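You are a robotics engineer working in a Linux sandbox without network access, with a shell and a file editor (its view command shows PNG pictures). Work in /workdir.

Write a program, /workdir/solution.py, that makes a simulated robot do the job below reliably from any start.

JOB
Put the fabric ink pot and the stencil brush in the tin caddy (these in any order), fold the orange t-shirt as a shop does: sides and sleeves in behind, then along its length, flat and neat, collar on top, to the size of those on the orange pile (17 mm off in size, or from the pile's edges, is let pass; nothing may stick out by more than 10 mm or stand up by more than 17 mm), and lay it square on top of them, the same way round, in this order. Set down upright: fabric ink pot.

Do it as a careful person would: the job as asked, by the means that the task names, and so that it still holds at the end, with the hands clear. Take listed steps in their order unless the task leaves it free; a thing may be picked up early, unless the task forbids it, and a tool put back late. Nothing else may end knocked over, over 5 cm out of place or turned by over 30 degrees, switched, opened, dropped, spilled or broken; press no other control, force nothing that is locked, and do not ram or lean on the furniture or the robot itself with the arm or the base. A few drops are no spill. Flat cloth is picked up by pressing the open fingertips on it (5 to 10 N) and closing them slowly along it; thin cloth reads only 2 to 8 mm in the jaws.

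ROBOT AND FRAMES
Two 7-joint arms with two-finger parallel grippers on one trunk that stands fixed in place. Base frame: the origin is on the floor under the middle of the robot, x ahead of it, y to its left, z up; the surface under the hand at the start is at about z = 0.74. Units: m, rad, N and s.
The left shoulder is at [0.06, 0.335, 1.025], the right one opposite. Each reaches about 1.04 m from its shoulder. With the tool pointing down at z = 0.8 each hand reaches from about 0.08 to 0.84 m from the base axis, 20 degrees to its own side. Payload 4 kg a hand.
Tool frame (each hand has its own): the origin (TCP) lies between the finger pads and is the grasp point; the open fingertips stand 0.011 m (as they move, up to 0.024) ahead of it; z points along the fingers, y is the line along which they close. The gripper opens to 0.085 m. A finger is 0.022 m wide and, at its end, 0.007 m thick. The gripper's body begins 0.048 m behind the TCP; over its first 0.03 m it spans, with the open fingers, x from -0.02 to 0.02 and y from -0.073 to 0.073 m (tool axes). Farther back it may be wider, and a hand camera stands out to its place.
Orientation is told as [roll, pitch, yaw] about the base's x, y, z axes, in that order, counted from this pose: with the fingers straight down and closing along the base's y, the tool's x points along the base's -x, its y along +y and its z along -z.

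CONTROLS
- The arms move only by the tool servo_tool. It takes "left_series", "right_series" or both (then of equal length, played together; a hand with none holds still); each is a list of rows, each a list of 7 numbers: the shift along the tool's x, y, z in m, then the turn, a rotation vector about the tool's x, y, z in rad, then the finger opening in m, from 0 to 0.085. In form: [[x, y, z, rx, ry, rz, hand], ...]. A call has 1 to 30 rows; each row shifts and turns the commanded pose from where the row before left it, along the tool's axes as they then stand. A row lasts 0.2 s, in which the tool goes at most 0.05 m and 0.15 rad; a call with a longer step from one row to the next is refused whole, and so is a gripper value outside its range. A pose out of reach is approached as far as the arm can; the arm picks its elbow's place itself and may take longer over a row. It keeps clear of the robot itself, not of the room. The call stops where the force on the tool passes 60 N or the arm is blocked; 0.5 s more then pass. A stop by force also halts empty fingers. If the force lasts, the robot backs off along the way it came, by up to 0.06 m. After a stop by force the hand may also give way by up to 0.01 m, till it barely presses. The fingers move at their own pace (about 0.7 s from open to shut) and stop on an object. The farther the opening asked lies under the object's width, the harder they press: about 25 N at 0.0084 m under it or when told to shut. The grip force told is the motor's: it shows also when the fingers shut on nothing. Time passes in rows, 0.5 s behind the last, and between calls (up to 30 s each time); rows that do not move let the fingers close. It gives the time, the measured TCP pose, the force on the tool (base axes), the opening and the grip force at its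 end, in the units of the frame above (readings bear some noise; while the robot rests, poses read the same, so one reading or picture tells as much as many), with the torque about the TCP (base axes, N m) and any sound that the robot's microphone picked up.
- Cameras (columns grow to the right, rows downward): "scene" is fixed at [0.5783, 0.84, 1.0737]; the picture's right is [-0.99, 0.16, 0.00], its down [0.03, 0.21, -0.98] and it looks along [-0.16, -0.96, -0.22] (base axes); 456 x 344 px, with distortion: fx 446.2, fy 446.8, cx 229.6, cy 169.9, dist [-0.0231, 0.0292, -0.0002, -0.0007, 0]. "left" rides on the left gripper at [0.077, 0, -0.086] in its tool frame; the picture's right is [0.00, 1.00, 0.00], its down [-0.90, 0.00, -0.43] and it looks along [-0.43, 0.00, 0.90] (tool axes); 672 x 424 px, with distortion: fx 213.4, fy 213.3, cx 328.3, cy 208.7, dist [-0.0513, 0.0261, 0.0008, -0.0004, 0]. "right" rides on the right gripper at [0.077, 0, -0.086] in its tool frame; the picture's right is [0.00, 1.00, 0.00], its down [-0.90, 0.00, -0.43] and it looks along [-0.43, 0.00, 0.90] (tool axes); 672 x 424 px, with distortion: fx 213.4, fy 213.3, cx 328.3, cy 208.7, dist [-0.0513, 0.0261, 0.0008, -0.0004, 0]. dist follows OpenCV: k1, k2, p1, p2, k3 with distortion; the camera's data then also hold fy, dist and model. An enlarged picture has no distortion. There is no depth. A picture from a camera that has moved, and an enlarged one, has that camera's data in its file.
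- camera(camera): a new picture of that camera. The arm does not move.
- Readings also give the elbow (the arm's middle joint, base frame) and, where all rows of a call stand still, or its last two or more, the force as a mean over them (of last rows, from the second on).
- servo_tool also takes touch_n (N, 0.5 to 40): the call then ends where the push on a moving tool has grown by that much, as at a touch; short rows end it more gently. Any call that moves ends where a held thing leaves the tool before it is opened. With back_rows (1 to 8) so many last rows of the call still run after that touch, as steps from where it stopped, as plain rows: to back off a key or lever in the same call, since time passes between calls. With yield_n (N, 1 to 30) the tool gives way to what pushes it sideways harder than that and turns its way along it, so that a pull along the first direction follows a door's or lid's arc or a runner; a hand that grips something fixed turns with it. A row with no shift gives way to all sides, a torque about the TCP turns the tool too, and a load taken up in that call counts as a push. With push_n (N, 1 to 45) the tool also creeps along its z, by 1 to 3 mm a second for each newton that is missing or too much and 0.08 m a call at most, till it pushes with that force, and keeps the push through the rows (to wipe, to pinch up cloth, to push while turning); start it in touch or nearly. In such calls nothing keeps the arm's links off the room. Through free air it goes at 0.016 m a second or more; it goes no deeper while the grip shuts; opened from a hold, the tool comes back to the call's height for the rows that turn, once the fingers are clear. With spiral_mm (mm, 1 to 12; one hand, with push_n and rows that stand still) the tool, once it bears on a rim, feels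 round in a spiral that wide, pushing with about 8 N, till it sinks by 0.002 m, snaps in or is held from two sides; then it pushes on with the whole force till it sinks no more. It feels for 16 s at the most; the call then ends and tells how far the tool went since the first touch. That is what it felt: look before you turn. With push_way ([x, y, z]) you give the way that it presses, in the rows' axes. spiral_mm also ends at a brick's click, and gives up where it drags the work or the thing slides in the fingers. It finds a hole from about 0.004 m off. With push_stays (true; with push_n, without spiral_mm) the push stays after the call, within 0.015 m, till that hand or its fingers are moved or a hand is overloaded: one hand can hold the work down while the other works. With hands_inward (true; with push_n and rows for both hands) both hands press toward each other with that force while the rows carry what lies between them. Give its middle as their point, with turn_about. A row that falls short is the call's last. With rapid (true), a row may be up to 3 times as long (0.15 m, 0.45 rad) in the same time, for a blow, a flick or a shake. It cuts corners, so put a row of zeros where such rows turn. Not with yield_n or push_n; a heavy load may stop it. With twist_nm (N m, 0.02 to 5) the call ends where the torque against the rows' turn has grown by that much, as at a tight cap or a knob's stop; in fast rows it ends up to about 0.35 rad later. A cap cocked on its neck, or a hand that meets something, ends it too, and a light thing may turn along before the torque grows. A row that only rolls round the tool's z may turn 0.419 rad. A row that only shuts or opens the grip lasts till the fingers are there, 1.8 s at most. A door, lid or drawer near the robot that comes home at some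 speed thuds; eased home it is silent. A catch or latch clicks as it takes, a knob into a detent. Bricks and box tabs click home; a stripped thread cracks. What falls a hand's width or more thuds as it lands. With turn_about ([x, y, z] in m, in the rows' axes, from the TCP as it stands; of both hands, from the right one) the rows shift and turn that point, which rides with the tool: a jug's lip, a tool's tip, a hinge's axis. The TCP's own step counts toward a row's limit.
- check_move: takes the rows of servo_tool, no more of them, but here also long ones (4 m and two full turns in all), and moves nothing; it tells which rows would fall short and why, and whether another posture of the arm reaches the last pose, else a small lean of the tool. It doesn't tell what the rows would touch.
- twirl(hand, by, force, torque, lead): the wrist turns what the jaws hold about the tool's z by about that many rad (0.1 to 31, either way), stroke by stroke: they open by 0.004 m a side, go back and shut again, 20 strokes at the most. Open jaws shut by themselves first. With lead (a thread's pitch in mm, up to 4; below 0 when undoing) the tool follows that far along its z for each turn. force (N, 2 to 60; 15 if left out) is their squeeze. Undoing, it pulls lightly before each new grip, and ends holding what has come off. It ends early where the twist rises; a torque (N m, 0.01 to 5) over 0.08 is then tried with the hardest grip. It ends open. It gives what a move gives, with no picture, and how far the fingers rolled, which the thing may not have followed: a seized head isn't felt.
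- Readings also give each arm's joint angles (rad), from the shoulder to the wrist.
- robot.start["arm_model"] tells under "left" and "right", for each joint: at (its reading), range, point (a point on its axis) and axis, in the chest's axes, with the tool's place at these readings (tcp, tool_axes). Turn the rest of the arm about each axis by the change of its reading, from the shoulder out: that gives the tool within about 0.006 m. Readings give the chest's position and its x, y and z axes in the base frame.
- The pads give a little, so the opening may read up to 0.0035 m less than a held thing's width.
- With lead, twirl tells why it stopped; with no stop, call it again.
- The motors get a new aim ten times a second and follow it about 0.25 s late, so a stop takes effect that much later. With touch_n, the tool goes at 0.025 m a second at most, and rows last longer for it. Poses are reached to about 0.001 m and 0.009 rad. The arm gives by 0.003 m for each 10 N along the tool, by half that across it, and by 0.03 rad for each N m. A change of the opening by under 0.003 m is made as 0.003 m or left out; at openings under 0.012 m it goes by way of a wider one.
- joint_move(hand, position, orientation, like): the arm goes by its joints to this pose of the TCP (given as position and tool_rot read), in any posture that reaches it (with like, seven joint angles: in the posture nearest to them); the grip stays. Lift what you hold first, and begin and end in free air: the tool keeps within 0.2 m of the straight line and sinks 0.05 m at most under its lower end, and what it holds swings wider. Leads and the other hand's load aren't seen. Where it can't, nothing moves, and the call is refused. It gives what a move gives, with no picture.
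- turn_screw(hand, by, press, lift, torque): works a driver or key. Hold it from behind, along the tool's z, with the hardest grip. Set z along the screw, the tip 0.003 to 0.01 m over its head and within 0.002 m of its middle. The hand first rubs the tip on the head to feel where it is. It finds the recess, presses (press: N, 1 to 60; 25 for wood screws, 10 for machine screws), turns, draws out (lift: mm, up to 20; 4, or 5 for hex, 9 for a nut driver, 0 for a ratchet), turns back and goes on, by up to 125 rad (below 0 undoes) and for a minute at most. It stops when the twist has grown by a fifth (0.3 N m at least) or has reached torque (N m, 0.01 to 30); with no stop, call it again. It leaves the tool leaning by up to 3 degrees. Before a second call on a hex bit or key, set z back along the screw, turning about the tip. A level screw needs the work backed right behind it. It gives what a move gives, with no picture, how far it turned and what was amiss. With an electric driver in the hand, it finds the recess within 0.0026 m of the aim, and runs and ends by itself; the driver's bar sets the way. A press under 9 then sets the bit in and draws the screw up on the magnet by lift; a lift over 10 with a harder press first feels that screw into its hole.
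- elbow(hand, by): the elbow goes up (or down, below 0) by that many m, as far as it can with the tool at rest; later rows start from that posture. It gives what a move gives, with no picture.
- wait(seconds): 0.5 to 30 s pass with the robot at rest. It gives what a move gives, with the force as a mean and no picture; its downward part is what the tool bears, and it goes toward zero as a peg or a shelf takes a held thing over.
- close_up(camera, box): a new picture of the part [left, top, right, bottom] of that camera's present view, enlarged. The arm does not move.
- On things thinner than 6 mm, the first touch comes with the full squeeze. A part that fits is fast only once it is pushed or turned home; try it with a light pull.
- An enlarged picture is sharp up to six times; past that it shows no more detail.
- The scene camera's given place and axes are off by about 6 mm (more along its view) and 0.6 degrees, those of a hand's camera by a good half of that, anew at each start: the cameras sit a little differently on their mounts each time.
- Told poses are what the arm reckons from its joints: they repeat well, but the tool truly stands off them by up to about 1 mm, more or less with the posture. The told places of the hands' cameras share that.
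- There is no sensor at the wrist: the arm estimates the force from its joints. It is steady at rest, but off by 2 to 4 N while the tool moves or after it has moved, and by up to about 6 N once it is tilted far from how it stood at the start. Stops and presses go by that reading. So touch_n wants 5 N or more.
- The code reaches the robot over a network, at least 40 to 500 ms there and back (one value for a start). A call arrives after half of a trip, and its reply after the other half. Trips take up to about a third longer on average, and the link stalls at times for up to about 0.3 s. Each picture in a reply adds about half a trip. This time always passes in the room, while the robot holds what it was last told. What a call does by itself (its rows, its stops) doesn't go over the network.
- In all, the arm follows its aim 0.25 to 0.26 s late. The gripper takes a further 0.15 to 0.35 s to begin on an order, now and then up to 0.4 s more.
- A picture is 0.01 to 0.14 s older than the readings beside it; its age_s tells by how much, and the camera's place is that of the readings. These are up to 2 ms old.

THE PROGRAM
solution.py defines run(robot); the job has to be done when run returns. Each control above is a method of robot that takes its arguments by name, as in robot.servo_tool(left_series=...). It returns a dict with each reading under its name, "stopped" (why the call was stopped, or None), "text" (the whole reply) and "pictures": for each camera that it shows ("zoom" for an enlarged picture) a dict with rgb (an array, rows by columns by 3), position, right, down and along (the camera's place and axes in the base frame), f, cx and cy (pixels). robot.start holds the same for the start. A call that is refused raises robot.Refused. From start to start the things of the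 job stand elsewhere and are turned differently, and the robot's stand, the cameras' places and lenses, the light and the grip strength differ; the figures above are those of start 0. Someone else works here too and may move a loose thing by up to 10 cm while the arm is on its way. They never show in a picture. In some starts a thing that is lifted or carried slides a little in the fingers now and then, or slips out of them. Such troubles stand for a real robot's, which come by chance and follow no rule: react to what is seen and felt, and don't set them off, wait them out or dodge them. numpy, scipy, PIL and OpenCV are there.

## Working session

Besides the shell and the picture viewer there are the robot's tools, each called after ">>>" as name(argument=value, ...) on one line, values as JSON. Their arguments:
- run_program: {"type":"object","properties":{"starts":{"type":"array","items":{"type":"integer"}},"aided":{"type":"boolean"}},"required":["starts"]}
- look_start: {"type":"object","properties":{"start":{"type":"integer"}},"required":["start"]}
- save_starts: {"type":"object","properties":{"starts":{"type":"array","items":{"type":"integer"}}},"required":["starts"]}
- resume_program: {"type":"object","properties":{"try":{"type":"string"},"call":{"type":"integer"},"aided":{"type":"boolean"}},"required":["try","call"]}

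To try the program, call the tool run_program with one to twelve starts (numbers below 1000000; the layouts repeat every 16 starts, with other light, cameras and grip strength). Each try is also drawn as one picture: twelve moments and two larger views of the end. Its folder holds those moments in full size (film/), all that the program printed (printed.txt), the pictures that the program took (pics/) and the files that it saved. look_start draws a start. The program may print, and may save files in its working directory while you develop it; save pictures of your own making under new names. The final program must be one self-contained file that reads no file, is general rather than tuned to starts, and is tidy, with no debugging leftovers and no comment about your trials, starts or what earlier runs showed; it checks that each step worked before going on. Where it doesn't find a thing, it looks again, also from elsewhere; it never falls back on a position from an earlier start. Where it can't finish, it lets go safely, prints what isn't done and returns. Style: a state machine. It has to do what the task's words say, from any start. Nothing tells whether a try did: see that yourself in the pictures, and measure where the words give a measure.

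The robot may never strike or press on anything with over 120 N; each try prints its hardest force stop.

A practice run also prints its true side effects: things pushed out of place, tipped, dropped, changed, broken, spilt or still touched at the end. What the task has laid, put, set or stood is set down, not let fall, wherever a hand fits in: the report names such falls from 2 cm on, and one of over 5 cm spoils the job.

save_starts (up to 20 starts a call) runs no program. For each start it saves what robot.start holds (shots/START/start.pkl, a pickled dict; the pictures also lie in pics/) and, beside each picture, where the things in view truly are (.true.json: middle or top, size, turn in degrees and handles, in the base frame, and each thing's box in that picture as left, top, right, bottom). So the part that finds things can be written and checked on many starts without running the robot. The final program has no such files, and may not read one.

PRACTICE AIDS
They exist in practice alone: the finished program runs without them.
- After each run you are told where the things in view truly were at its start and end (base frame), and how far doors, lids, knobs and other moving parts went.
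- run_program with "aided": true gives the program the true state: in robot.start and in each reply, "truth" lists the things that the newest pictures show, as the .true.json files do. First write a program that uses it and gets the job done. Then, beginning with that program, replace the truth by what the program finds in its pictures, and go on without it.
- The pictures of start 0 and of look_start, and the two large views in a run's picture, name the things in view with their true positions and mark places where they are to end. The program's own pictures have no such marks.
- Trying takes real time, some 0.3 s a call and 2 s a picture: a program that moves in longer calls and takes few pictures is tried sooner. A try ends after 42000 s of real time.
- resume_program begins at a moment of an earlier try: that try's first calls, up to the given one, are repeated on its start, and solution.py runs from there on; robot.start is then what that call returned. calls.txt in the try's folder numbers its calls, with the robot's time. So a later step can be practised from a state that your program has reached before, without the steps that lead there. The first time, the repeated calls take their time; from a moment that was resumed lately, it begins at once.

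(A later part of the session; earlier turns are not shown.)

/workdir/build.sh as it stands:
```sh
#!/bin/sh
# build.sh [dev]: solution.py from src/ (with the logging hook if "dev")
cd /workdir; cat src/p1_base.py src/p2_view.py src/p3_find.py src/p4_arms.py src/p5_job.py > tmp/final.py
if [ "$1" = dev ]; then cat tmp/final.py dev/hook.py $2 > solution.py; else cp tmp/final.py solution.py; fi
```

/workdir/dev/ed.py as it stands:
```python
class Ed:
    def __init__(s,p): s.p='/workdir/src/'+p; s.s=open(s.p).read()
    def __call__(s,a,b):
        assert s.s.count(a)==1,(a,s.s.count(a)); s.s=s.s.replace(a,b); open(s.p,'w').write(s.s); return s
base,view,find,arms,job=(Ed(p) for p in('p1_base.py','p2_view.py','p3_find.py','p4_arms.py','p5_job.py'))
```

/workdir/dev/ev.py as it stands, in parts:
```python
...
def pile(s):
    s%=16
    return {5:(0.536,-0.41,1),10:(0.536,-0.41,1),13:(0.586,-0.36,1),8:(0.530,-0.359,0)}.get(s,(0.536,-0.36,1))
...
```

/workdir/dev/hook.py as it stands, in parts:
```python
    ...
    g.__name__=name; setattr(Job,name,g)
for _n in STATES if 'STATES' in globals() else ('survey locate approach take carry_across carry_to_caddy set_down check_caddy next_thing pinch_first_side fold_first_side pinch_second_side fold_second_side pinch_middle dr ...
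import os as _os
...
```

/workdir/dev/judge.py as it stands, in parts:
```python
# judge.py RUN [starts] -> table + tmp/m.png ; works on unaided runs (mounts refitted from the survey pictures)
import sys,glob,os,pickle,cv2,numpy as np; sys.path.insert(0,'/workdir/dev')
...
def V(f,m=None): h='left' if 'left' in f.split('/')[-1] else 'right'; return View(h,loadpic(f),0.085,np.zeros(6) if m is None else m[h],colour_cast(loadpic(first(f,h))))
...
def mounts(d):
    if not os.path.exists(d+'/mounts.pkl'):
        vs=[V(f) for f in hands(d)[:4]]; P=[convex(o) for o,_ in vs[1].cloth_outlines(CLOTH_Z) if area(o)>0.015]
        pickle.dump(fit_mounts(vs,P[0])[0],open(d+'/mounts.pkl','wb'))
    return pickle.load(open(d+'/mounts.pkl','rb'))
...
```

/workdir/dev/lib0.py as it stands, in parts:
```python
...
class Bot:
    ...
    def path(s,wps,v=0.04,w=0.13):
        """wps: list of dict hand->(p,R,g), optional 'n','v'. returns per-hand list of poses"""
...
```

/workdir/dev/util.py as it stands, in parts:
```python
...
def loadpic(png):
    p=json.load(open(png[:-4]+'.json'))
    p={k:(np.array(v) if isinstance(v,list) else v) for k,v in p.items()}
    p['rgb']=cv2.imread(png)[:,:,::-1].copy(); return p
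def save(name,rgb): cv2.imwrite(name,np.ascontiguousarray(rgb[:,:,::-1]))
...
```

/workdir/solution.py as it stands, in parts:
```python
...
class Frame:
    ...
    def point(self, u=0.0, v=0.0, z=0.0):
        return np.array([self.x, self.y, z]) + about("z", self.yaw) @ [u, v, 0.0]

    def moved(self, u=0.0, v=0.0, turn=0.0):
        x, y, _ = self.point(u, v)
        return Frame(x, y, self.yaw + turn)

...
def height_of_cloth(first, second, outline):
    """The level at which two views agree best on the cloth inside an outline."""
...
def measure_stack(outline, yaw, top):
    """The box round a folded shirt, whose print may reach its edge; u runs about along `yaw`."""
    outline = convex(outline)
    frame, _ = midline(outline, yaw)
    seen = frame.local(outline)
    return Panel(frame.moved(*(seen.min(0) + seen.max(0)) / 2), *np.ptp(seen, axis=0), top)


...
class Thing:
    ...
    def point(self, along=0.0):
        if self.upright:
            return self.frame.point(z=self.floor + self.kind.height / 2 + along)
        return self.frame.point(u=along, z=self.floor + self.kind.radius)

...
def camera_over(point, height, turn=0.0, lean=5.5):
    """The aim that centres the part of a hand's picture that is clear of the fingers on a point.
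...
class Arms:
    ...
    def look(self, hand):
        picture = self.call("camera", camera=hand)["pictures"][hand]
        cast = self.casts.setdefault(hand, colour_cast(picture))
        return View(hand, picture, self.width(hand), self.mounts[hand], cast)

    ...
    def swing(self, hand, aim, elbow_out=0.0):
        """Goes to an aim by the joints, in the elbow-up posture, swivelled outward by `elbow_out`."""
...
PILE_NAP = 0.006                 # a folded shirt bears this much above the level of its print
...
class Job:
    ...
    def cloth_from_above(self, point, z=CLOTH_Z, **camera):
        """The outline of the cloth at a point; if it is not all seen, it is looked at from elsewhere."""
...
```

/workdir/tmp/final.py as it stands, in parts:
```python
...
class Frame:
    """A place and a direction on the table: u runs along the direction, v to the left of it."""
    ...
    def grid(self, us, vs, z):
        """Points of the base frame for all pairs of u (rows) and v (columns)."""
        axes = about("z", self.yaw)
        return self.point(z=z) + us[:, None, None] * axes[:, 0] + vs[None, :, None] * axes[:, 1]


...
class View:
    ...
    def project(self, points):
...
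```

View /workdir/runs/039_start410/film.png

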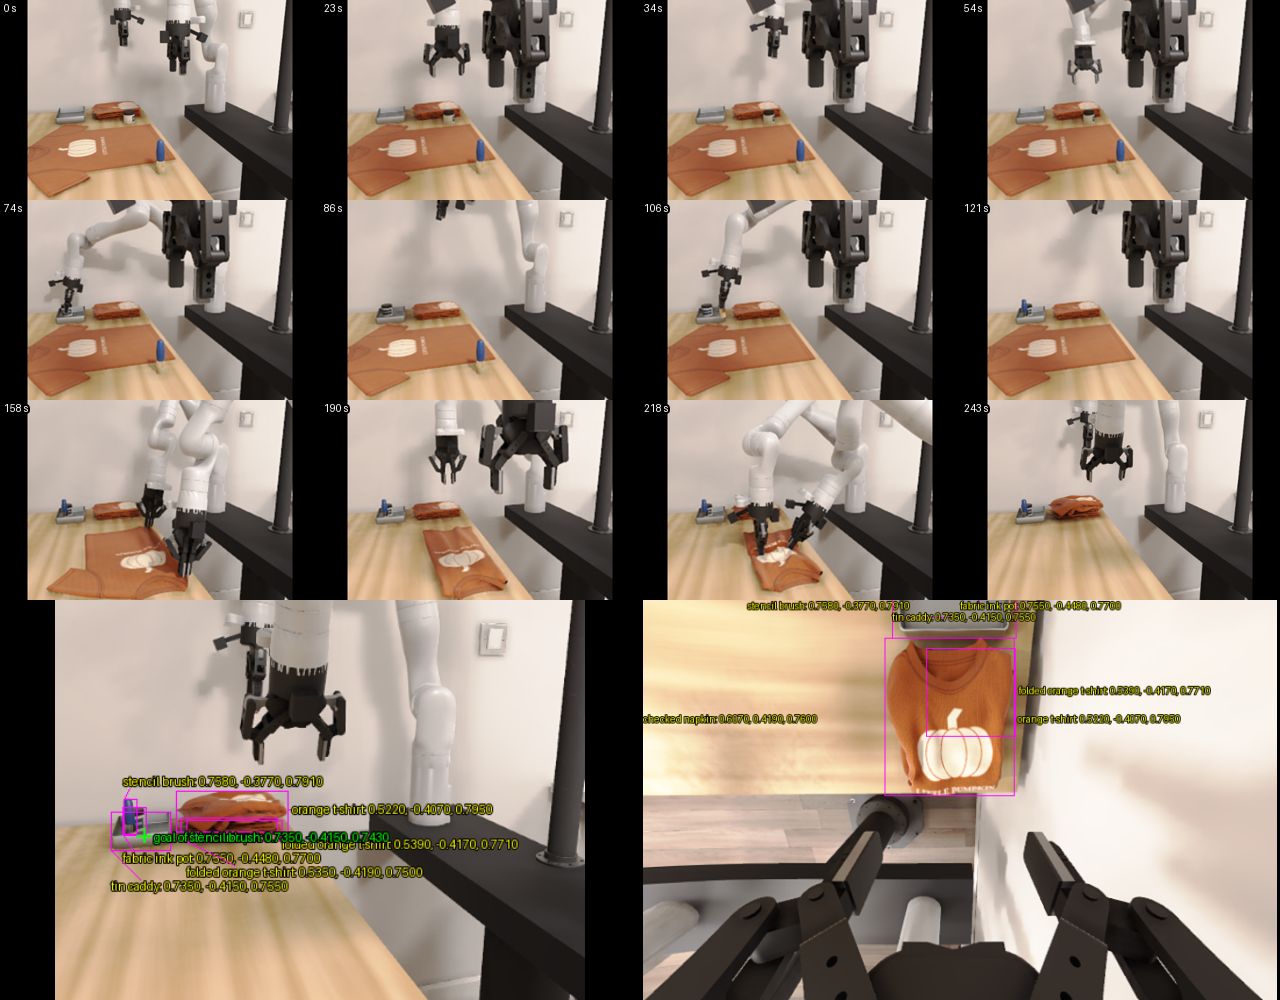

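```bash
cd /workdir && python3 - <<'E'
import sys; sys.path.insert(0,'dev')
from judge import *
d='runs/039_start410'; m=mounts(d); P=Frame(*pile(410)); T=[]
for n in ('020','025','033','040','048','053','060','078','092','102'):
    f=f'{d}/pics/{n}_right.png'; v=V(f,m); px=v.project(P.grid(np.arange(.15,-.15,-.001),np.arange(.16,-.14,-.001),0.777)).astype(np.float32)
    im=cv2.remap(loadpic(f)['rgb'],px[...,0],px[...,1],cv2.INTER_LINEAR); cv2.rectangle(im,(66,36),(254,264),(0,255,0),1); cv2.putText(im,n,(2,14),0,.5,(0,0,255),1); T.append(im[:300,:300])
save('tmp/m.png',np.vstack([np.hstack(T[:5]),np.hstack(T[5:])]))
E
sed -n '/STATE take/,/STATE check_caddy/p' runs/039_start410/log.txt | cut -c1-110 | head -22
```

```text
STATE take call=25 real=40
    TAKE fabric ink pot (0.4939,-0.2698,0.0) up=True Grip(hand='right', turn=np.float64(90.94943409375188), le
  [26] t=58.3 servo_tool   
       r [ 0.4944 -0.2837  0.8314] F [-0.8, 1.2, 0.7] w 0.0751 el [ 0.31 -0.26  1.36] q [ 0.3  0.6  0.6  1.9 -
  [27] t=61.2 servo_tool  {'touch_n': 10} 
       r [ 0.4938 -0.2696  0.7777] F [-0.1, 1.1, 0.7] w 0.0751 el [ 0.34 -0.26  1.33] q [ 0.3  0.7  0.5  1.9 -
  [28] t=63.9 servo_tool   
       r [ 0.4945 -0.2692  0.7783] F [-1.1, -0.3, 1.3] w 0.0474 el [ 0.34 -0.26  1.33] q [ 0.3  0.7  0.5  1.9 
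STATE carry_to_caddy call=28 real=45
  [29] t=68.0 servo_tool   
       r [ 0.6804 -0.2553  0.8287] F [0.6, -0.8, -0.5] w 0.0474 el [ 0.34 -0.13  1.26] q [ 0.6  1.   1.   1.5 
  [30] t=68.0 camera right  
    = find_caddy (0.7349,-0.4141,1.5) 0.1200x0.1700 top 0.770
    = sag_of -0.0020000000000000018
  [31] t=71.1 servo_tool   
       r [ 0.7537 -0.4471  0.828 ] F [0.4, -1.5, -0.1] w 0.0474 el [ 0.43 -0.27  1.21] q [ 0.2  1.1  0.9  1.1 
STATE set_down call=31 real=53
  [32] t=74.2 servo_tool  {'touch_n': 6} stopped in row 11 (right hand): the force on the tool changed by as m
       r [ 0.7551 -0.4475  0.7823] F [-0.3, -0.8, -1.2] w 0.0474 el [ 0.44 -0.27  1.19] q [ 0.2  1.1  0.9  1.1
  [33] t=75.8 servo_tool   
       r [ 0.754  -0.4476  0.7825] F [0.6, -1.2, -1.9] w 0.0599 el [ 0.44 -0.27  1.19] q [ 0.2  1.1  0.9  1.1 
  [34] t=77.8 servo_tool   
```

View /workdir/tmp/m.png

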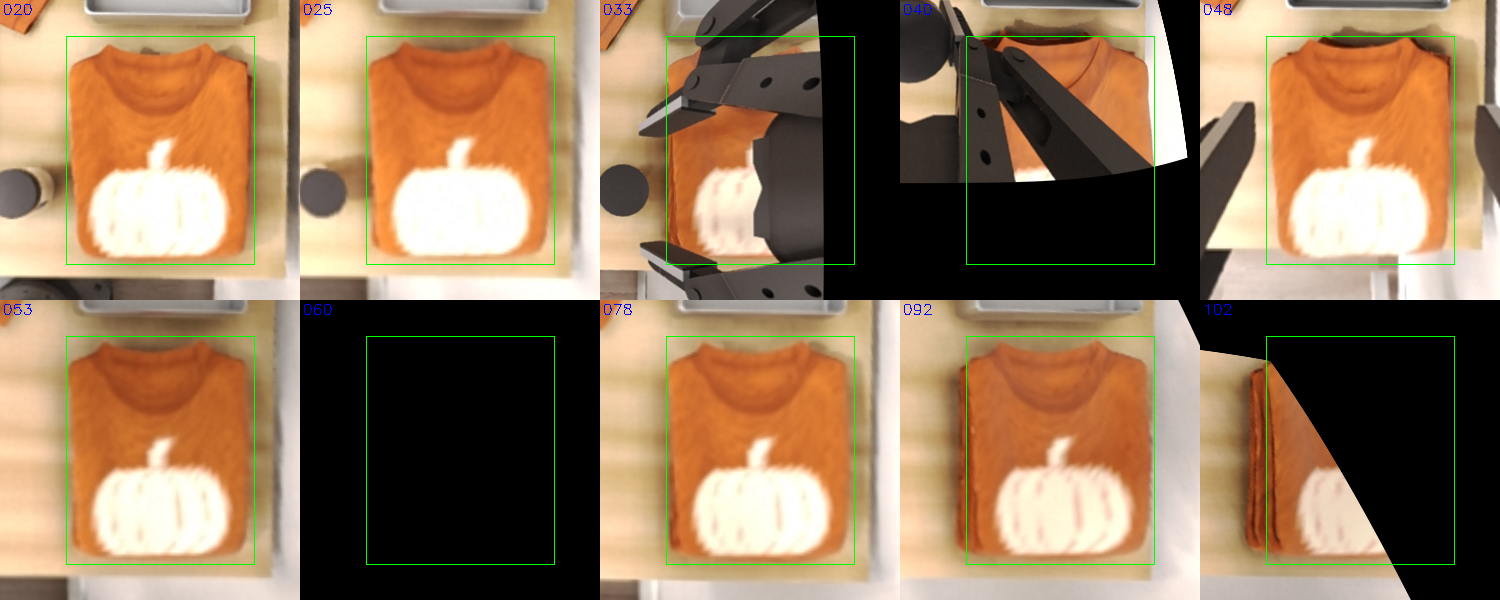

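```bash
cd /workdir && cat runs/0[23]*/printed.txt | grep -v "The job is done" | cut -c1-90 | sort | uniq -c | sort -rn | head -20; ls -d runs/0[23]* | wc -l; for s in 400 401 406 403; do echo "$s: $(grep -h 'STATE\|sag_of' runs/039_start$s/log.txt | sed 's/ call=.*//; s/STATE //; s/ *= sag_of \(.\{1,6\}\).*/(\1)/' | tr '\n' ' ' | sed 's/pinch_first.*//')"; done; grep -h "sag_of" runs/0[23]*/log.txt | awk '{printf "%.0f\n",$3*1000}' | sort -n | uniq -c | tr '\n' ';'
```

```text
     73 inspect: the t-shirt stands out over the pile
     73 Not done: lay it square on the pile.
      7 locate: the stencil brush is not found
      7 locate: the fabric ink pot is not found
      5 Not done: fold the t-shirt; lay it square on the pile.
      2 pinch_middle: the sides are not folded in neatly
      1 pinch_middle: the fingers do not catch all the layers of the cloth
      1 pinch_middle: stopped in row 7 (right hand): the held thing left the tool; the commanded p
      1 let_go: a hand did not get where it was sent
      1 fold_second_side: a hand did not get where it was sent
      1 carry_to_caddy: stopped in row 10 (right hand): the held thing left the tool; the commande
      1 Traceback (most recent call last):
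      1 Not done: put the stencil brush in the caddy; fold the t-shirt; lay it square on the pile.
      1 Not done: put the fabric ink pot in the caddy; put the stencil brush in the caddy; fold th
      1 KeyError: 'scene'
      1   File "solution.py", line 761, in run
      1   File "solution.py", line 1238, in run
      1   File "solution.py", line 1199, in g
      1   File "solution.py", line 1172, in ZOOM
      1   File "<frozen runpy>", line 88, in _run_code
181
400: survey locate approach take carry_to_caddy (0.0020) set_down check_caddy next_thing locate approach take carry_to_caddy (0.0200) carry_across set_down locate approach take carry_to_caddy (0.0200) carry_across set_down locate approach take carry_to_caddy (-0.004) set_down check_caddy next_thing 
401: survey locate approach take carry_to_caddy (0.0160) carry_across set_down locate approach take carry_to_caddy (-0.004) set_down check_caddy next_thing locate approach take carry_to_caddy (0.0200) carry_across set_down locate approach take carry_to_caddy (-0.004) set_down check_caddy next_thing 
406: survey locate approach take carry_to_caddy (0.0100) set_down check_caddy next_thing locate approach take carry_to_caddy (0.0160) carry_across set_down locate approach take carry_to_caddy (0.0) set_down check_caddy next_thing 
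403: survey locate approach take carry_to_caddy (0.0040) set_down check_caddy next_thing locate approach take carry_across set_down locate approach take carry_to_caddy set_down check_caddy next_thing 
     48 -4;     45 -2;     33 0;     27 2;     26 4;      7 6;      8 8;      7 10;      6 12;      3 14;      3 16;      3 20;      2 24;
```

```bash
cd /workdir && grep -l "carry_to_caddy: stopped\|fabric ink pot is not found\|fold_second_side: a hand\|sides are not folded" runs/0[23]*/printed.txt; f=$(grep -l "carry_to_caddy: stopped" runs/0[23]*/printed.txt); cat $f | cut -c1-250; d=$(dirname $f); sed -n '/STATE take/,$p' $d/log.txt | cut -c1-150 | head -34; g=$(grep -l "fabric ink pot is not found" runs/0[23]*/printed.txt); cat $g | cut -c1-200 | uniq
```

```text
runs/020_start13/printed.txt
runs/020_start14/printed.txt
runs/020_start8/printed.txt
runs/032_start105/printed.txt
carry_to_caddy: stopped in row 10 (right hand): the held thing left the tool; the commanded pose is now the measured one
locate: the fabric ink pot is not found
locate: the fabric ink pot is not found
locate: the fabric ink pot is not found
locate: the fabric ink pot is not found
locate: the fabric ink pot is not found
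locate: the fabric ink pot is not found
locate: the fabric ink pot is not found
Not done: put the fabric ink pot in the caddy; put the stencil brush in the caddy; fold the t-shirt; lay it square on the pile.
STATE take call=25 real=52
    TAKE fabric ink pot (0.4824,-0.2135,0.0) up=True Grip(hand='right', turn=np.float64(91.19451351130171), lean=15) ([0.481, -0.212, 0.766], -94.0)
  [26] t=65.6 servo_tool   
       r [ 0.4822 -0.2286  0.8314] F [0.0, -1.1, 2.3] w 0.0752 el [ 0.29 -0.23  1.36] q [ 0.4  0.6  0.6  1.9 -0.8  0.9  2.2]
  [27] t=68.8 servo_tool  {'touch_n': 10} 
       r [ 0.4819 -0.2135  0.7777] F [1.4, -1.4, 1.1] w 0.0752 el [ 0.32 -0.22  1.34] q [ 0.4  0.7  0.5  1.9 -0.9  0.8  2.3]
  [28] t=71.7 servo_tool   
       r [ 0.4823 -0.213   0.7782] F [0.2, -1.6, 2.7] w 0.0472 el [ 0.32 -0.22  1.34] q [ 0.4  0.7  0.5  1.9 -0.9  0.8  2.3]
STATE carry_to_caddy call=28 real=58
  [29] t=75.9 servo_tool   
       r [ 0.6756 -0.2068  0.8228] F [-0.5, -0.1, -0.9] w 0.0476 el [ 0.33 -0.1   1.25] q [ 0.7  1.   1.   1.5 -1.   0.9  0.5]
  [30] t=75.9 camera right  
    = find_caddy (0.7370,-0.3619,1.5) 0.1200x0.1700 top 0.770
  [31] t=79.7 servo_tool   stopped in row 10 (right hand): the held thing left the tool; the commanded pose is now the measured
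       r [ 0.7561 -0.3962  0.8215] F [-0.3, -0.7, 1.5] w 0.036 el [ 0.42 -0.24  1.22] q [ 0.3  1.1  0.9  1.1 -1.   1.1  0.7]
  [32] t=81.5 wait   
  [33] t=83.3 servo_tool   
       r [ 0.7561 -0.3962  0.8215] F [-0.3, -0.5, 1.4] w 0.048 el [ 0.42 -0.24  1.22] q [ 0.3  1.1  0.9  1.1 -1.   1.1  0.7]
  [34] t=85.6 servo_tool   
       r [ 0.7273 -0.397   0.9273] F [-0.7, -0.2, 2.0] w 0.048 el [ 0.38 -0.23  1.27] q [ 0.3  0.9  1.   1.2 -0.9  1.2  0.6]
STATE locate call=34 real=88
  [35] t=89.6 joint_move   
       r [ 0.5236 -0.1695  1.1701] F [1.1, -0.6, -0.4] w 0.048 el [ 0.17 -0.29  1.43] q [ 0.4  0.3  0.   1.1  0.1  1.5 -0.4]
  [36] t=92.5 joint_move   
       l [0.5238 0.2197 1.17  ] F [0.2, 1.0, 0.7] w 0.0853 el [0.16 0.3  1.43] q [ 0.3  0.2  0.   1.2  0.   1.5 -0.3]
  [37] t=92.5 camera left  
  [38] t=92.5 camera right  
    = find_thing None
  [39] t=95.5 joint_move   
       l [0.4886 0.3202 1.1698] F [-0.4, 0.0, -0.8] w 0.0853 el [0.11 0.33 1.44] q [ 0.1  0.1  0.1  1.4 -0.   1.5 -0. ]
  [40] t=97.4 joint_move   
       r [ 0.5693 -0.0997  1.17  ] F [0.2, -0.8, 2.9] w 0.048 el [ 0.24 -0.24  1.4 ] q [ 0.5  0.5  0.   0.8  0.1  1.6 -0.5]
  [41] t=97.4 camera left  
  [42] t=97.4 camera right  
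carry_to_caddy: stopped in row 10 (right hand): the held thing left the tool; the commanded pose is now the measured one
locate: the fabric ink pot is not found
Not done: put the fabric ink pot in the caddy; put the stencil brush in the caddy; fold the t-shirt; lay it square on the pile.
```

```bash
cd /workdir && python3 - <<'E'
import sys; sys.path.insert(0,'dev')
from ed import *
job('''        level = height_of_cloth(arms.look("right"), aside, patches[1])
        outline = self.cloth_from_above(pile_at, level - 0.004, height=0.38)
        self.pile = measure_stack(outline, 0.0, level + PILE_NAP)
        return self.locate
''','''        self.measure_pile(pile_at, height_of_cloth(arms.look("right"), aside, patches[1]) + PILE_NAP)
        return self.locate
''')
job('''    def survey(self):
''','''    def measure_pile(self, point, top):
        self.pile = measure_stack(self.cloth_from_above(point, top - PILE_EDGE_DROP, height=0.38), 0.0, top)

    def survey(self):
''')
job('''PILE_NAP = 0.006                 # a folded shirt bears this much above the level of its print
''','''PILE_NAP = 0.006                 # a folded shirt bears this much above the level of its print
PILE_EDGE_DROP = 0.01            # and its rounded edges lie this much lower than it bears
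''')
job('''        self.laid_at = self.fold_line.moved(v=self.pile.width / 2)
        return self.pinch_middle
''','''        self.laid_at = self.fold_line.moved(v=self.pile.width / 2)
        return self.check_pile

    def check_pile(self):
        """Looks at the pile again before the shirt goes onto it, as it may have been moved."""
        self.arms.swing("right", camera_over(self.pile.frame.point(), 0.38))
        self.measure_pile(self.pile.frame.point(), self.pile.top)
        return self.pinch_middle
''')
job('''BRISK = {"step": 0.045, "turn": 0.148}        # the longest rows that the robot takes''','''BRISK = {"step": 0.045, "turn": 0.148}        # rows nearly as long as the robot takes them''')
E
sed -i 's/fold_second_side pinch_middle/fold_second_side check_pile pinch_middle/' dev/hook.py; ./build.sh; python3 dev/offline.py 0 5 13 2>&1 | cut -c1-150; python3 -m pyflakes solution.py 2>/dev/null; awk 'length>130' solution.py | wc -l
```

```text
  pinch_first_si t=136 arm=0.159 | l [ 0.2  1.1 -0.6  0.8  0.8  1.   2.5] r [ 0.9  0.7 -0.1  1.4  0.3  0.9 -1.1]
  draw_onto_pile t=213 arm=0.158 | l [ 0.9  1.1 -0.8  1.   1.5  0.9 -1.9] r [ 0.   0.7 -0.1  1.4  0.5  1.1 -0.6]
  turn_onto_pile t=219 grip=0.019 rq6=0.124 | l [ 0.4  1.2 -1.   1.6  1.9  0.4 -0.7] r [ 0.1  0.4  0.2  2.3  0.2  0.1 -1.7]
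  release        t=222 rq6=0.124 | l [ 0.3  1.1 -1.   1.5  1.5  0.3 -0.4] r [ 0.4  0.5  0.4  2.2  0.5  0.3 -2. ]
layout 0 t=231 ['r90/15', 'r51/15']
  pinch_first_si t=135 arm=0.158 | l [ 0.3  1.2 -0.5  0.6  0.8  1.1  2.5] r [ 0.8  0.6 -0.1  1.6  0.3  0.8 -1.1]
  draw_onto_pile t=211 arm=0.141 | l [ 1.   1.2 -0.7  0.8  1.4  0.9 -1.7] r [-0.1  0.6 -0.2  1.4  0.6  1.1 -0.5]
  turn_onto_pile t=217 arm=0.152 grip=0.019 rq6=0.122 | l [ 0.6  1.2 -0.9  1.4  1.6  0.3 -0.5] r [-0.2  0.4  0.1  2.3  0.1  0.1 -1.4]
  release        t=220 rq6=0.122 | l [ 0.5  1.2 -1.   1.4  1.4  0.4 -0.3] r [ 0.2  0.5  0.4  2.2  0.4  0.3 -1.8]
layout 5 t=230 ['r90/15', 'r47/15']
  pinch_first_si t=168 arm=0.149 | l [ 0.2  1.2 -0.5  0.6  0.8  1.   2.5] r [ 0.8  0.7 -0.1  1.4  0.4  0.9 -1.1]
  pinch_first_si t=170 arm=0.154 | l [ 0.2  1.3 -0.5  0.7  0.8  0.8  2.4] r [ 0.9  0.9 -0.1  1.5  0.4  0.7 -1.2]
  draw_onto_pile t=244 arm=0.157 | l [ 0.8  1.1 -0.7  0.9  1.5  0.9 -1.7] r [ 0.   0.8 -0.1  1.2  0.5  1.2 -0.5]
  turn_onto_pile t=250 grip=0.019 | l [ 0.4  1.2 -0.9  1.4  1.6  0.3 -0.3] r [ 0.1  0.5  0.2  2.2  0.2  0.2 -1.7]
layout 13 t=262 ['r90/15', 'l-17/15', 'r-25/15']
3
```

```bash
cd /workdir && ./build.sh && wc -l solution.py && md5sum solution.py && cat solution.py | sed -n 1,420p
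```

```text
1156 solution.py
4d58d7a511f3517d3ca6d30c25cb95ae  solution.py
"""Put the ink pot and the stencil brush in the caddy, fold the t-shirt and lay it on the pile.

The job is a state machine (class Job). All places come from the hand cameras.
Lengths are in metres. Angles are in degrees, except where the robot reads or is told them.
"""
from dataclasses import dataclass, replace
from typing import NamedTuple

import cv2
import numpy as np
from scipy.optimize import least_squares, minimize
from scipy.spatial import cKDTree
from scipy.spatial.transform import Rotation

HANDS = ("left", "right")
TABLE_Z = 0.74
CLOTH_Z = TABLE_Z + 0.005                    # top of the shirt as it lies open
OPEN = 0.085
TIP_AHEAD = 0.0225                           # fingertips ahead of the TCP, jaws nearly shut
FINGER_HALF_WIDTH = 0.011
CAMERA_IN_TOOL = np.array([0.077, 0.0, -0.086])
FINGERS_DOWN = np.diag([-1.0, 1.0, -1.0])    # tool axes at roll = pitch = yaw = 0
UP = np.array([0.0, 0.0, 1.0])


class Trouble(Exception):
    """A step did not work."""


# ---------------------------------------------------------------- geometry

def about(axis, angle):
    return Rotation.from_euler(axis, angle, degrees=True).as_matrix()


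def heading(angle):
    return about("z", angle)[:, 0]


def azimuth(vector):
    return float(np.degrees(np.arctan2(vector[1], vector[0])))


def wrap(angle, period=360.0):
    return (angle + period / 2) % period - period / 2


def hand_axes(turn=0.0, lean=0.0, tilt=0.0, flipped=False):
    """Tool axes with the fingers down and the camera on the side that `turn` points to.

    The hand leans back from that side by `lean` (about the line along which the jaws close) and
    sideways by `tilt`. `flipped` puts the camera on the side that the hand leans to.
    """
    spin = about("z", 0 if flipped else 180)
    return about("z", turn) @ about("x", tilt) @ about("y", -lean) @ spin @ FINGERS_DOWN


@dataclass(frozen=True)
class Frame:
    """A place and a direction on the table: u runs along the direction, v to the left of it."""
    x: float
    y: float
    yaw: float = 0.0

    def point(self, u=0.0, v=0.0, z=0.0):
        return np.array([self.x, self.y, z]) + about("z", self.yaw) @ [u, v, 0.0]

    def moved(self, u=0.0, v=0.0, turn=0.0):
        x, y, _ = self.point(u, v)
        return Frame(x, y, self.yaw + turn)

    def local(self, points):
        return (np.asarray(points)[..., :2] - [self.x, self.y]) @ about("z", self.yaw)[:2, :2]

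    def grid(self, us, vs, z):
        """Points of the base frame for all pairs of u (rows) and v (columns)."""
        axes = about("z", self.yaw)
        return self.point(z=z) + us[:, None, None] * axes[:, 0] + vs[None, :, None] * axes[:, 1]


def robust_line(s, t):
    """Offset and slope of the line t = offset + slope * s, with little regard for outliers."""
    fit = least_squares(lambda c: c[0] + c[1] * s - t, [np.median(t), 0.0], loss="soft_l1", f_scale=0.001)
    return fit.x


# ---------------------------------------------------------------- pictures

FINGER_SLOPE = 0.09      # below this slope of a ray, the hand's own fingers stand in the picture
PALM_SLOPE = 0.5         # and below this one the gap between them ends
DARK_NOISE = 6           # added to each channel, so that the colours of dark pixels are steady


def colour_cast(picture):
    """How much warmer than usual a camera shows things, judged by the gripper's black palm."""
    row, column = round(picture["cy"] + 0.9 * picture["f"]), round(picture["cx"])
    red, _, blue = np.mean(picture["rgb"][row - 17:row + 17, column - 40:column + 40], axis=(0, 1)) + DARK_NOISE
    return 0.65 * (np.log(red / blue) - 0.18)


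class View:
    """A hand camera's picture, its pixels sorted by colour, and its place in the base frame."""

    def __init__(self, hand, picture, opening, mount, cast):
        self.hand = hand
        self.mount = mount
        self.told_position = np.array(picture["position"], float)
        self.told_axes = np.column_stack([picture["right"], picture["down"], picture["along"]])
        self.focal = np.array([picture["f"], picture.get("fy", picture["f"])], float)
        self.centre = np.array([picture["cx"], picture["cy"]], float)
        self.dist = np.array(picture.get("dist", np.zeros(5)), float)

        rgb = cv2.GaussianBlur(np.asarray(picture["rgb"], np.float32), (0, 0), 0.8) + DARK_NOISE
        red, green, blue = np.moveaxis(rgb, 2, 0)
        rows, columns = np.indices(red.shape)
        across = np.abs(columns - self.centre[0]) / self.focal[0]
        below = (rows - self.centre[1]) / self.focal[1]
        between_fingers = (across < opening / 0.24 - 0.06) & (below < PALM_SLOPE)
        self.clear = (below < FINGER_SLOPE) | between_fingers

        redness, warmth = np.log(red / green), np.log(red / blue) - np.float32(cast)
        glare = np.clip((red - 245) / 12, 0, 1)      # where red is cut off, orange shows paler than it is
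        self.redness = np.maximum(redness, glare * np.minimum(0.85 * redness + 0.35 * warmth, 0.5))
        cloth = (self.redness > 0.36) & (warmth > 0.8) & self.clear
        seen = cloth.sum() > 500
        self.cloth_redness = np.median(self.redness[cloth]) - 0.18 if seen else 0.32
        cloth_green = np.median(green[cloth]) if seen else 0.65 * np.median(green[self.clear])
        shade = np.log(green / cloth_green)
        blue = (warmth < -0.17) & self.clear
        beside_blue = cv2.dilate(blue.astype(np.uint8), np.ones((5, 5), np.uint8)) > 0
        dark = (warmth < 0.45) & (shade < -0.3) & self.clear
        self.masks = {
            "blue": blue,
            "bluish": ((warmth < -0.1) | (beside_blue & (warmth < 0.12)) | (dark & (warmth < 0.2))) & self.clear,
            "dark": dark & ~beside_blue,
            "grey": (warmth < 0.22) & (shade < 0.5) & (glare < 0.5) & self.clear,
            "warm": ((warmth > 0.25) | (glare > 0.5)) & self.clear,
        }

    def pose(self, mount=None):
        """The camera's place and axes, with the turn and shift on its mount allowed for."""
        mount = self.mount if mount is None else mount
        return self.told_position + self.told_axes @ mount[3:], self.told_axes @ cv2.Rodrigues(mount[:3])[0]

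    def project(self, points):
        position, axes = self.pose()
        seen = (np.asarray(points) - position) @ axes
        x, y = np.moveaxis(seen[..., :2] / np.maximum(seen[..., 2:], 1e-3), -1, 0)
        k1, k2, p1, p2, k3 = self.dist
        r2 = np.minimum(x * x + y * y, 6.0)
        gain = 1 + r2 * (k1 + r2 * (k2 + r2 * k3))
        bent = [x * gain + 2 * p1 * x * y + p2 * (r2 + 2 * x * x), y * gain + p1 * (r2 + 2 * y * y) + 2 * p2 * x * y]
        return np.clip(np.stack(bent, -1) * self.focal + self.centre, -5000, 5000)

    def ground(self, pixels, z, mount=None):
        """Where the rays of these pixels meet the level z."""
        position, axes = self.pose(mount)
        bent = ((np.asarray(pixels, float) - self.centre) / self.focal).reshape(-1, 1, 2)
        slopes = cv2.undistortPoints(bent, np.eye(3), self.dist).reshape(-1, 2)
        rays = np.column_stack([slopes, np.ones(len(slopes))]) @ axes.T
        return position + rays * ((z - position[2]) / np.minimum(rays[:, 2], -1e-3))[:, None]

    def sample(self, image, points):
        """The values of a picture-sized array at a grid of points; zero outside the picture."""
        pixels = self.project(points).astype(np.float32)
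        return cv2.remap(image.astype(np.float32), pixels[..., 0], pixels[..., 1], cv2.INTER_LINEAR)

    def cloth_outlines(self, z):
        """The orange patches, largest first, as (outline at level z, whether it is wholly in view)."""
        scale = 3
        fine = cv2.resize(self.redness * self.clear, None, fx=scale, fy=scale, interpolation=cv2.INTER_LINEAR)
        inner = cv2.erode(self.clear.astype(np.uint8), np.ones((5, 5), np.uint8), borderValue=0)
        patches = []
        for rough in contours(fine > self.cloth_redness):
            inside = cv2.fillPoly(np.zeros(fine.shape, np.uint8), [rough], 1) > 0
            level = np.median(fine[inside & (fine > self.cloth_redness)]) - 0.17      # leaves out its shadow
            for pixels in contours(inside & (fine > level)):
                whole = inner[pixels[:, 1] // scale, pixels[:, 0] // scale].all()
                patches.append((self.ground((pixels + 0.5) / scale - 0.5, z)[:, :2], whole))
        return sorted(patches, key=lambda patch: -area(patch[0]))

    def cloth_at(self, point, z):
        """The outline of the orange patch with its middle near this point, if it is wholly in view."""
        for outline, whole in self.cloth_outlines(z):
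            if whole and np.linalg.norm(middle(convex(outline)) - point[:2]) < 0.1:
                return outline
        return None


def contours(mask):
    """The pixels round each large patch of a mask."""
    mask = cv2.morphologyEx(mask.astype(np.uint8), cv2.MORPH_OPEN, np.ones((5, 5), np.uint8))
    return [line[:, 0] for line in cv2.findContours(mask, cv2.RETR_EXTERNAL, cv2.CHAIN_APPROX_NONE)[0] if len(line) > 300]


def area(outline):
    return cv2.contourArea(outline.astype(np.float32))


def middle(outline):
    moments = cv2.moments(outline.astype(np.float32))
    return np.array([moments["m10"], moments["m01"]]) / moments["m00"]


def convex(outline):
    """The convex hull of an outline, with a point at every millimetre."""
    corners = cv2.convexHull(outline.astype(np.float32))[:, 0].astype(float)
    return np.vstack([np.linspace(a, b, int(np.linalg.norm(b - a) / 0.001) + 1, endpoint=False)
                      for a, b in zip(corners, np.roll(corners, -1, axis=0))])


def match_features(first, second, outline, z, patch=20, reach=30):
    """Pairs of pixels in two views that show the same spots of the cloth inside an outline."""
    step, margin = 0.001, (patch + reach + 8) * 0.001
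    low, high = outline.min(0) - margin, outline.max(0) + margin
    points = Frame(0, 0).grid(np.arange(low[0], high[0], step), np.arange(low[1], high[1], step), z)
    plans = [view.sample(np.minimum(view.redness, view.cloth_redness + 0.12), points) for view in (first, second)]
    box = np.ones((2 * patch + 3,) * 2, np.uint8)
    usable = [cv2.erode((view.sample(view.clear, points) > 0.99).astype(np.uint8), box) for view in (first, second)]
    region = np.zeros(points.shape[:2], np.uint8)
    cv2.fillPoly(region, [np.round((outline - low) / step)[:, ::-1].astype(np.int32)], 1)
    region = cv2.dilate(region, np.ones((7, 7), np.uint8)) & usable[0]
    corners = cv2.goodFeaturesToTrack(plans[0], 60, 0.03, 12, mask=region, blockSize=15)
    here, there = [], []
    for column, row in [] if corners is None else corners[:, 0].astype(int):
        template = plans[0][row - patch:row + patch + 1, column - patch:column + patch + 1]
        size = patch + reach
        score = cv2.matchTemplate(plans[1][row - size:row + size + 1, column - size:column + size + 1],
                                  template, cv2.TM_CCOEFF_NORMED)
        i, j = np.unravel_index(score.argmax(), score.shape)
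        if score[i, j] > 0.85 and 0 < min(i, j) and max(i, j) < 2 * reach and usable[1][row + i - reach, column + j - reach]:
            shift = [i - reach + peak_offset(score[i - 1:i + 2, j]), j - reach + peak_offset(score[i, j - 1:j + 2]), 0]
            here.append(points[row, column])
            there.append(points[row, column] + step * np.array(shift))
    return first.project(np.reshape(here, (-1, 3))), second.project(np.reshape(there, (-1, 3)))


def peak_offset(three):
    return 0.5 * (three[0] - three[2]) / min(three[0] - 2 * three[1] + three[2], -1e-9)


def fit_mounts(views, outline):
    """How each camera truly sits on its mount, such that all views agree on the flat shirt.

    Returns the corrections by hand and the disagreement that is left.
    """
    pairs = [(a, b, *match_features(a, b, outline, CLOTH_Z)) for i, a in enumerate(views) for b in views[i + 1:]]
    pairs = [pair for pair in pairs if len(pair[2]) >= 5]
    if len(pairs) < len(views):
        raise Trouble("too little of the shirt is seen to true the cameras")
    spread = np.tile([0.006] * 3 + [0.0035] * 3, 2)

    def mounts_of(x):
        return dict(zip(HANDS, np.split(x * spread, 2)))

    def gaps(x):
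        mounts = mounts_of(x)
        return np.concatenate([(a.ground(p, CLOTH_Z, mounts[a.hand]) - b.ground(q, CLOTH_Z, mounts[b.hand]))[:, :2].ravel()
                               for a, b, p, q in pairs])

    fit = least_squares(lambda x: np.r_[gaps(x) / 0.001, x], np.zeros(12), loss="soft_l1")
    return mounts_of(fit.x), float(np.median(np.abs(gaps(fit.x))))


def height_of_cloth(first, second, outline):
    """The level at which two views agree best on the cloth inside an outline."""
    centre, half = middle(outline), 0.42 * np.ptp(outline, axis=0)
    spans = [np.arange(-h, h, 0.002) for h in half]

    def likeness(z):
        points = Frame(*centre).grid(*spans, z)
        both = np.minimum(first.sample(first.clear, points), second.sample(second.clear, points)) > 0.99
        if both.mean() < 0.5:
            return 0.0
        return np.corrcoef(*(view.sample(view.redness, points)[both] for view in (first, second)))[0, 1]

    level = max(np.arange(TABLE_Z, TABLE_Z + 0.12, 0.001), key=likeness)
    if likeness(level) < 0.7:
        raise Trouble("the top of the pile is not seen from two sides")
    return float(level)


# ---------------------------------------------------------------- the shirt, the pile and the caddy

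@dataclass(frozen=True)
class Panel:
    """A flat thing: its frame lies in its middle, with u along its length."""
    frame: Frame
    length: float
    width: float
    top: float = CLOTH_Z

    @property
    def foot(self):
        """Its frame, moved to the middle of the end where u is least."""
        return self.frame.moved(u=-self.length / 2)

    def distance(self, point):
        """How far a point lies outside it, seen from above; below zero inside."""
        return float(np.max(np.abs(self.frame.local(point)) - [self.length / 2, self.width / 2]))


def measure_shirt(outline):
    """The open shirt as a panel as wide as its body, with u from the hem to the collar."""
    points = outline[::3]
    tree = cKDTree(outline)
    centre = Frame(*middle(outline))

    def lopsidedness(x):
        frame = centre.moved(turn=x[0]).moved(v=x[1] / 100)
        mirrored = frame.local(points) * [1, -1] @ about("z", frame.yaw)[:2, :2].T + [frame.x, frame.y]
        return np.minimum(tree.query(mirrored)[0], 0.02).mean()

    rough = min(range(-90, 90, 3), key=lambda turn: lopsidedness([turn, 0]))
    fit = minimize(lopsidedness, [rough, 0], method="Nelder-Mead",
                   options={"initial_simplex": [[rough, 0], [rough + 1, 0], [rough, 0.3]], "xatol": 0.01})
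    frame = centre.moved(turn=fit.x[0]).moved(v=fit.x[1] / 100)
    u, v = frame.local(outline).T
    if u[np.abs(v).argmax()] < 0:            # the sleeves are at the collar's end
        frame, u, v = frame.moved(turn=180), -u, -v
    hem = np.median(u[(u < 0) & (np.abs(v) < 0.1)])
    body = (u > hem + 0.02) & (u < hem + 0.15)
    shirt = Panel(frame.moved(u=(hem + u.max()) / 2), u.max() - hem, 2 * np.median(np.abs(v[body])))
    return shirt if fit.fun < 0.005 and 0.3 < shirt.length < 0.6 and np.ptp(v) > shirt.width + 0.05 else None


def side_line(outline, frame, side, span):
    """The edge on one side (1 left, -1 right) of a frame's u axis as a line v = offset + slope * u."""
    u, v = frame.local(outline).T
    chosen = (u > span[0]) & (u < span[1]) & (side * v > 0)
    if chosen.sum() < 20:
        raise Trouble("an edge of the cloth is not where it should be")
    return robust_line(u[chosen], v[chosen])


def midline(outline, yaw):
    """A frame on the line midway between the side edges of folded cloth, and the width there."""
    frame = Frame(*middle(outline), yaw)
    for _ in range(2):
        u = frame.local(outline)[:, 0]
        left, right = (side_line(outline, frame, side, (u.min() + 0.025, u.max() - 0.04)) for side in (1, -1))
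        frame = frame.moved(v=(left[0] + right[0]) / 2, turn=np.degrees(left[1] + right[1]) / 2)
    return frame, left[0] - right[0]


def measure_strip(outline, yaw):
    """The shirt with both sides folded in, with u from the hem to the collar."""
    frame, width = midline(outline, yaw)
    u, v = frame.local(outline).T
    hem = np.median(u[(u < 0) & (np.abs(v) < 0.4 * width)])
    return Panel(frame.moved(u=(hem + u.max()) / 2), u.max() - hem, width)


def measure_stack(outline, yaw, top):
    """The box round a folded shirt, whose print may reach its edge; u runs about along `yaw`."""
    outline = convex(outline)
    frame, _ = midline(outline, yaw)
    seen = frame.local(outline)
    return Panel(frame.moved(*(seen.min(0) + seen.max(0)) / 2), *np.ptp(seen, axis=0), top)


CADDY = Panel(Frame(0, 0), length=0.12, width=0.17, top=TABLE_Z + 0.03)
CADDY_FLOOR_Z = TABLE_Z + 0.003
CADDY_WALL = 0.007


def find_caddy(view, near, reach):
    """The grey rectangle of the caddy's size with wood around it, within `reach` of a frame."""
    step, border = 0.002, 0.014
    inside = np.ones((round(CADDY.length / step), round(CADDY.width / step)), np.float32)
    inside = np.pad(inside, round(border / step))
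    ring = 1 - inside
    span = np.arange(-reach - 0.1, reach + 0.1, step)

    def best_at(turn):
        frame = Frame(near.x, near.y, turn)
        points = frame.grid(span, span, CADDY.top)
        grey, wood, clear = (view.sample(mask, points) for mask in (view.masks["grey"], view.masks["warm"], view.clear))

        def total(image, kernel):
            return cv2.matchTemplate(image, kernel, cv2.TM_CCORR) / kernel.sum()

        filled = total(clear - 2 * wood, inside) / np.maximum(total(clear, inside), 0.6)
        framed = total(wood - grey, ring) / np.maximum(total(clear, ring), 0.5)
        score = (filled + framed) / 2 * (total(grey, inside) > 0.25)
        i, j = np.unravel_index(score.argmax(), score.shape)
        offset = span[0] + step * (np.array([i, j]) + (np.array(inside.shape) - 1) / 2)
        return score[i, j], frame.moved(*offset)

    def best_of(turns):
        return max((best_at(turn) for turn in turns), key=lambda found: found[0])

    score, frame = best_of(best_of(range(-90, 90, 10))[1].yaw + np.arange(-6, 7, 1.5))
    return replace(CADDY, frame=frame) if score > 0.6 else None


# ---------------------------------------------------------------- the pot and the brush

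@dataclass(frozen=True)
class Kind:
    """A round thing, known in a picture by one part of one colour."""
    name: str
    height: float
    radius: float
    core: str                # the View's mask that shows the core of that part
    colours: tuple           # and those that show all of it, on one ground or another
    profile: tuple           # that part: (distance from the thing's middle along its axis, radius)
    hold: float              # where along its axis it is gripped


POT = Kind("fabric ink pot", 0.052, 0.024, "dark", ("dark",), ((0.015, 0.0235), (0.026, 0.0235)), 0.012)
BRUSH = Kind("stencil brush", 0.094, 0.012, "blue", ("bluish", "blue"),
             ((-0.006, 0.011), (0.012, 0.012), (0.043, 0.008), (0.047, 0.005)), 0.012)


@dataclass(frozen=True)
class Thing:
    """A pot or brush on the table or over it. When it lies, the frame's u runs from its foot to its top."""
    kind: Kind
    frame: Frame
```

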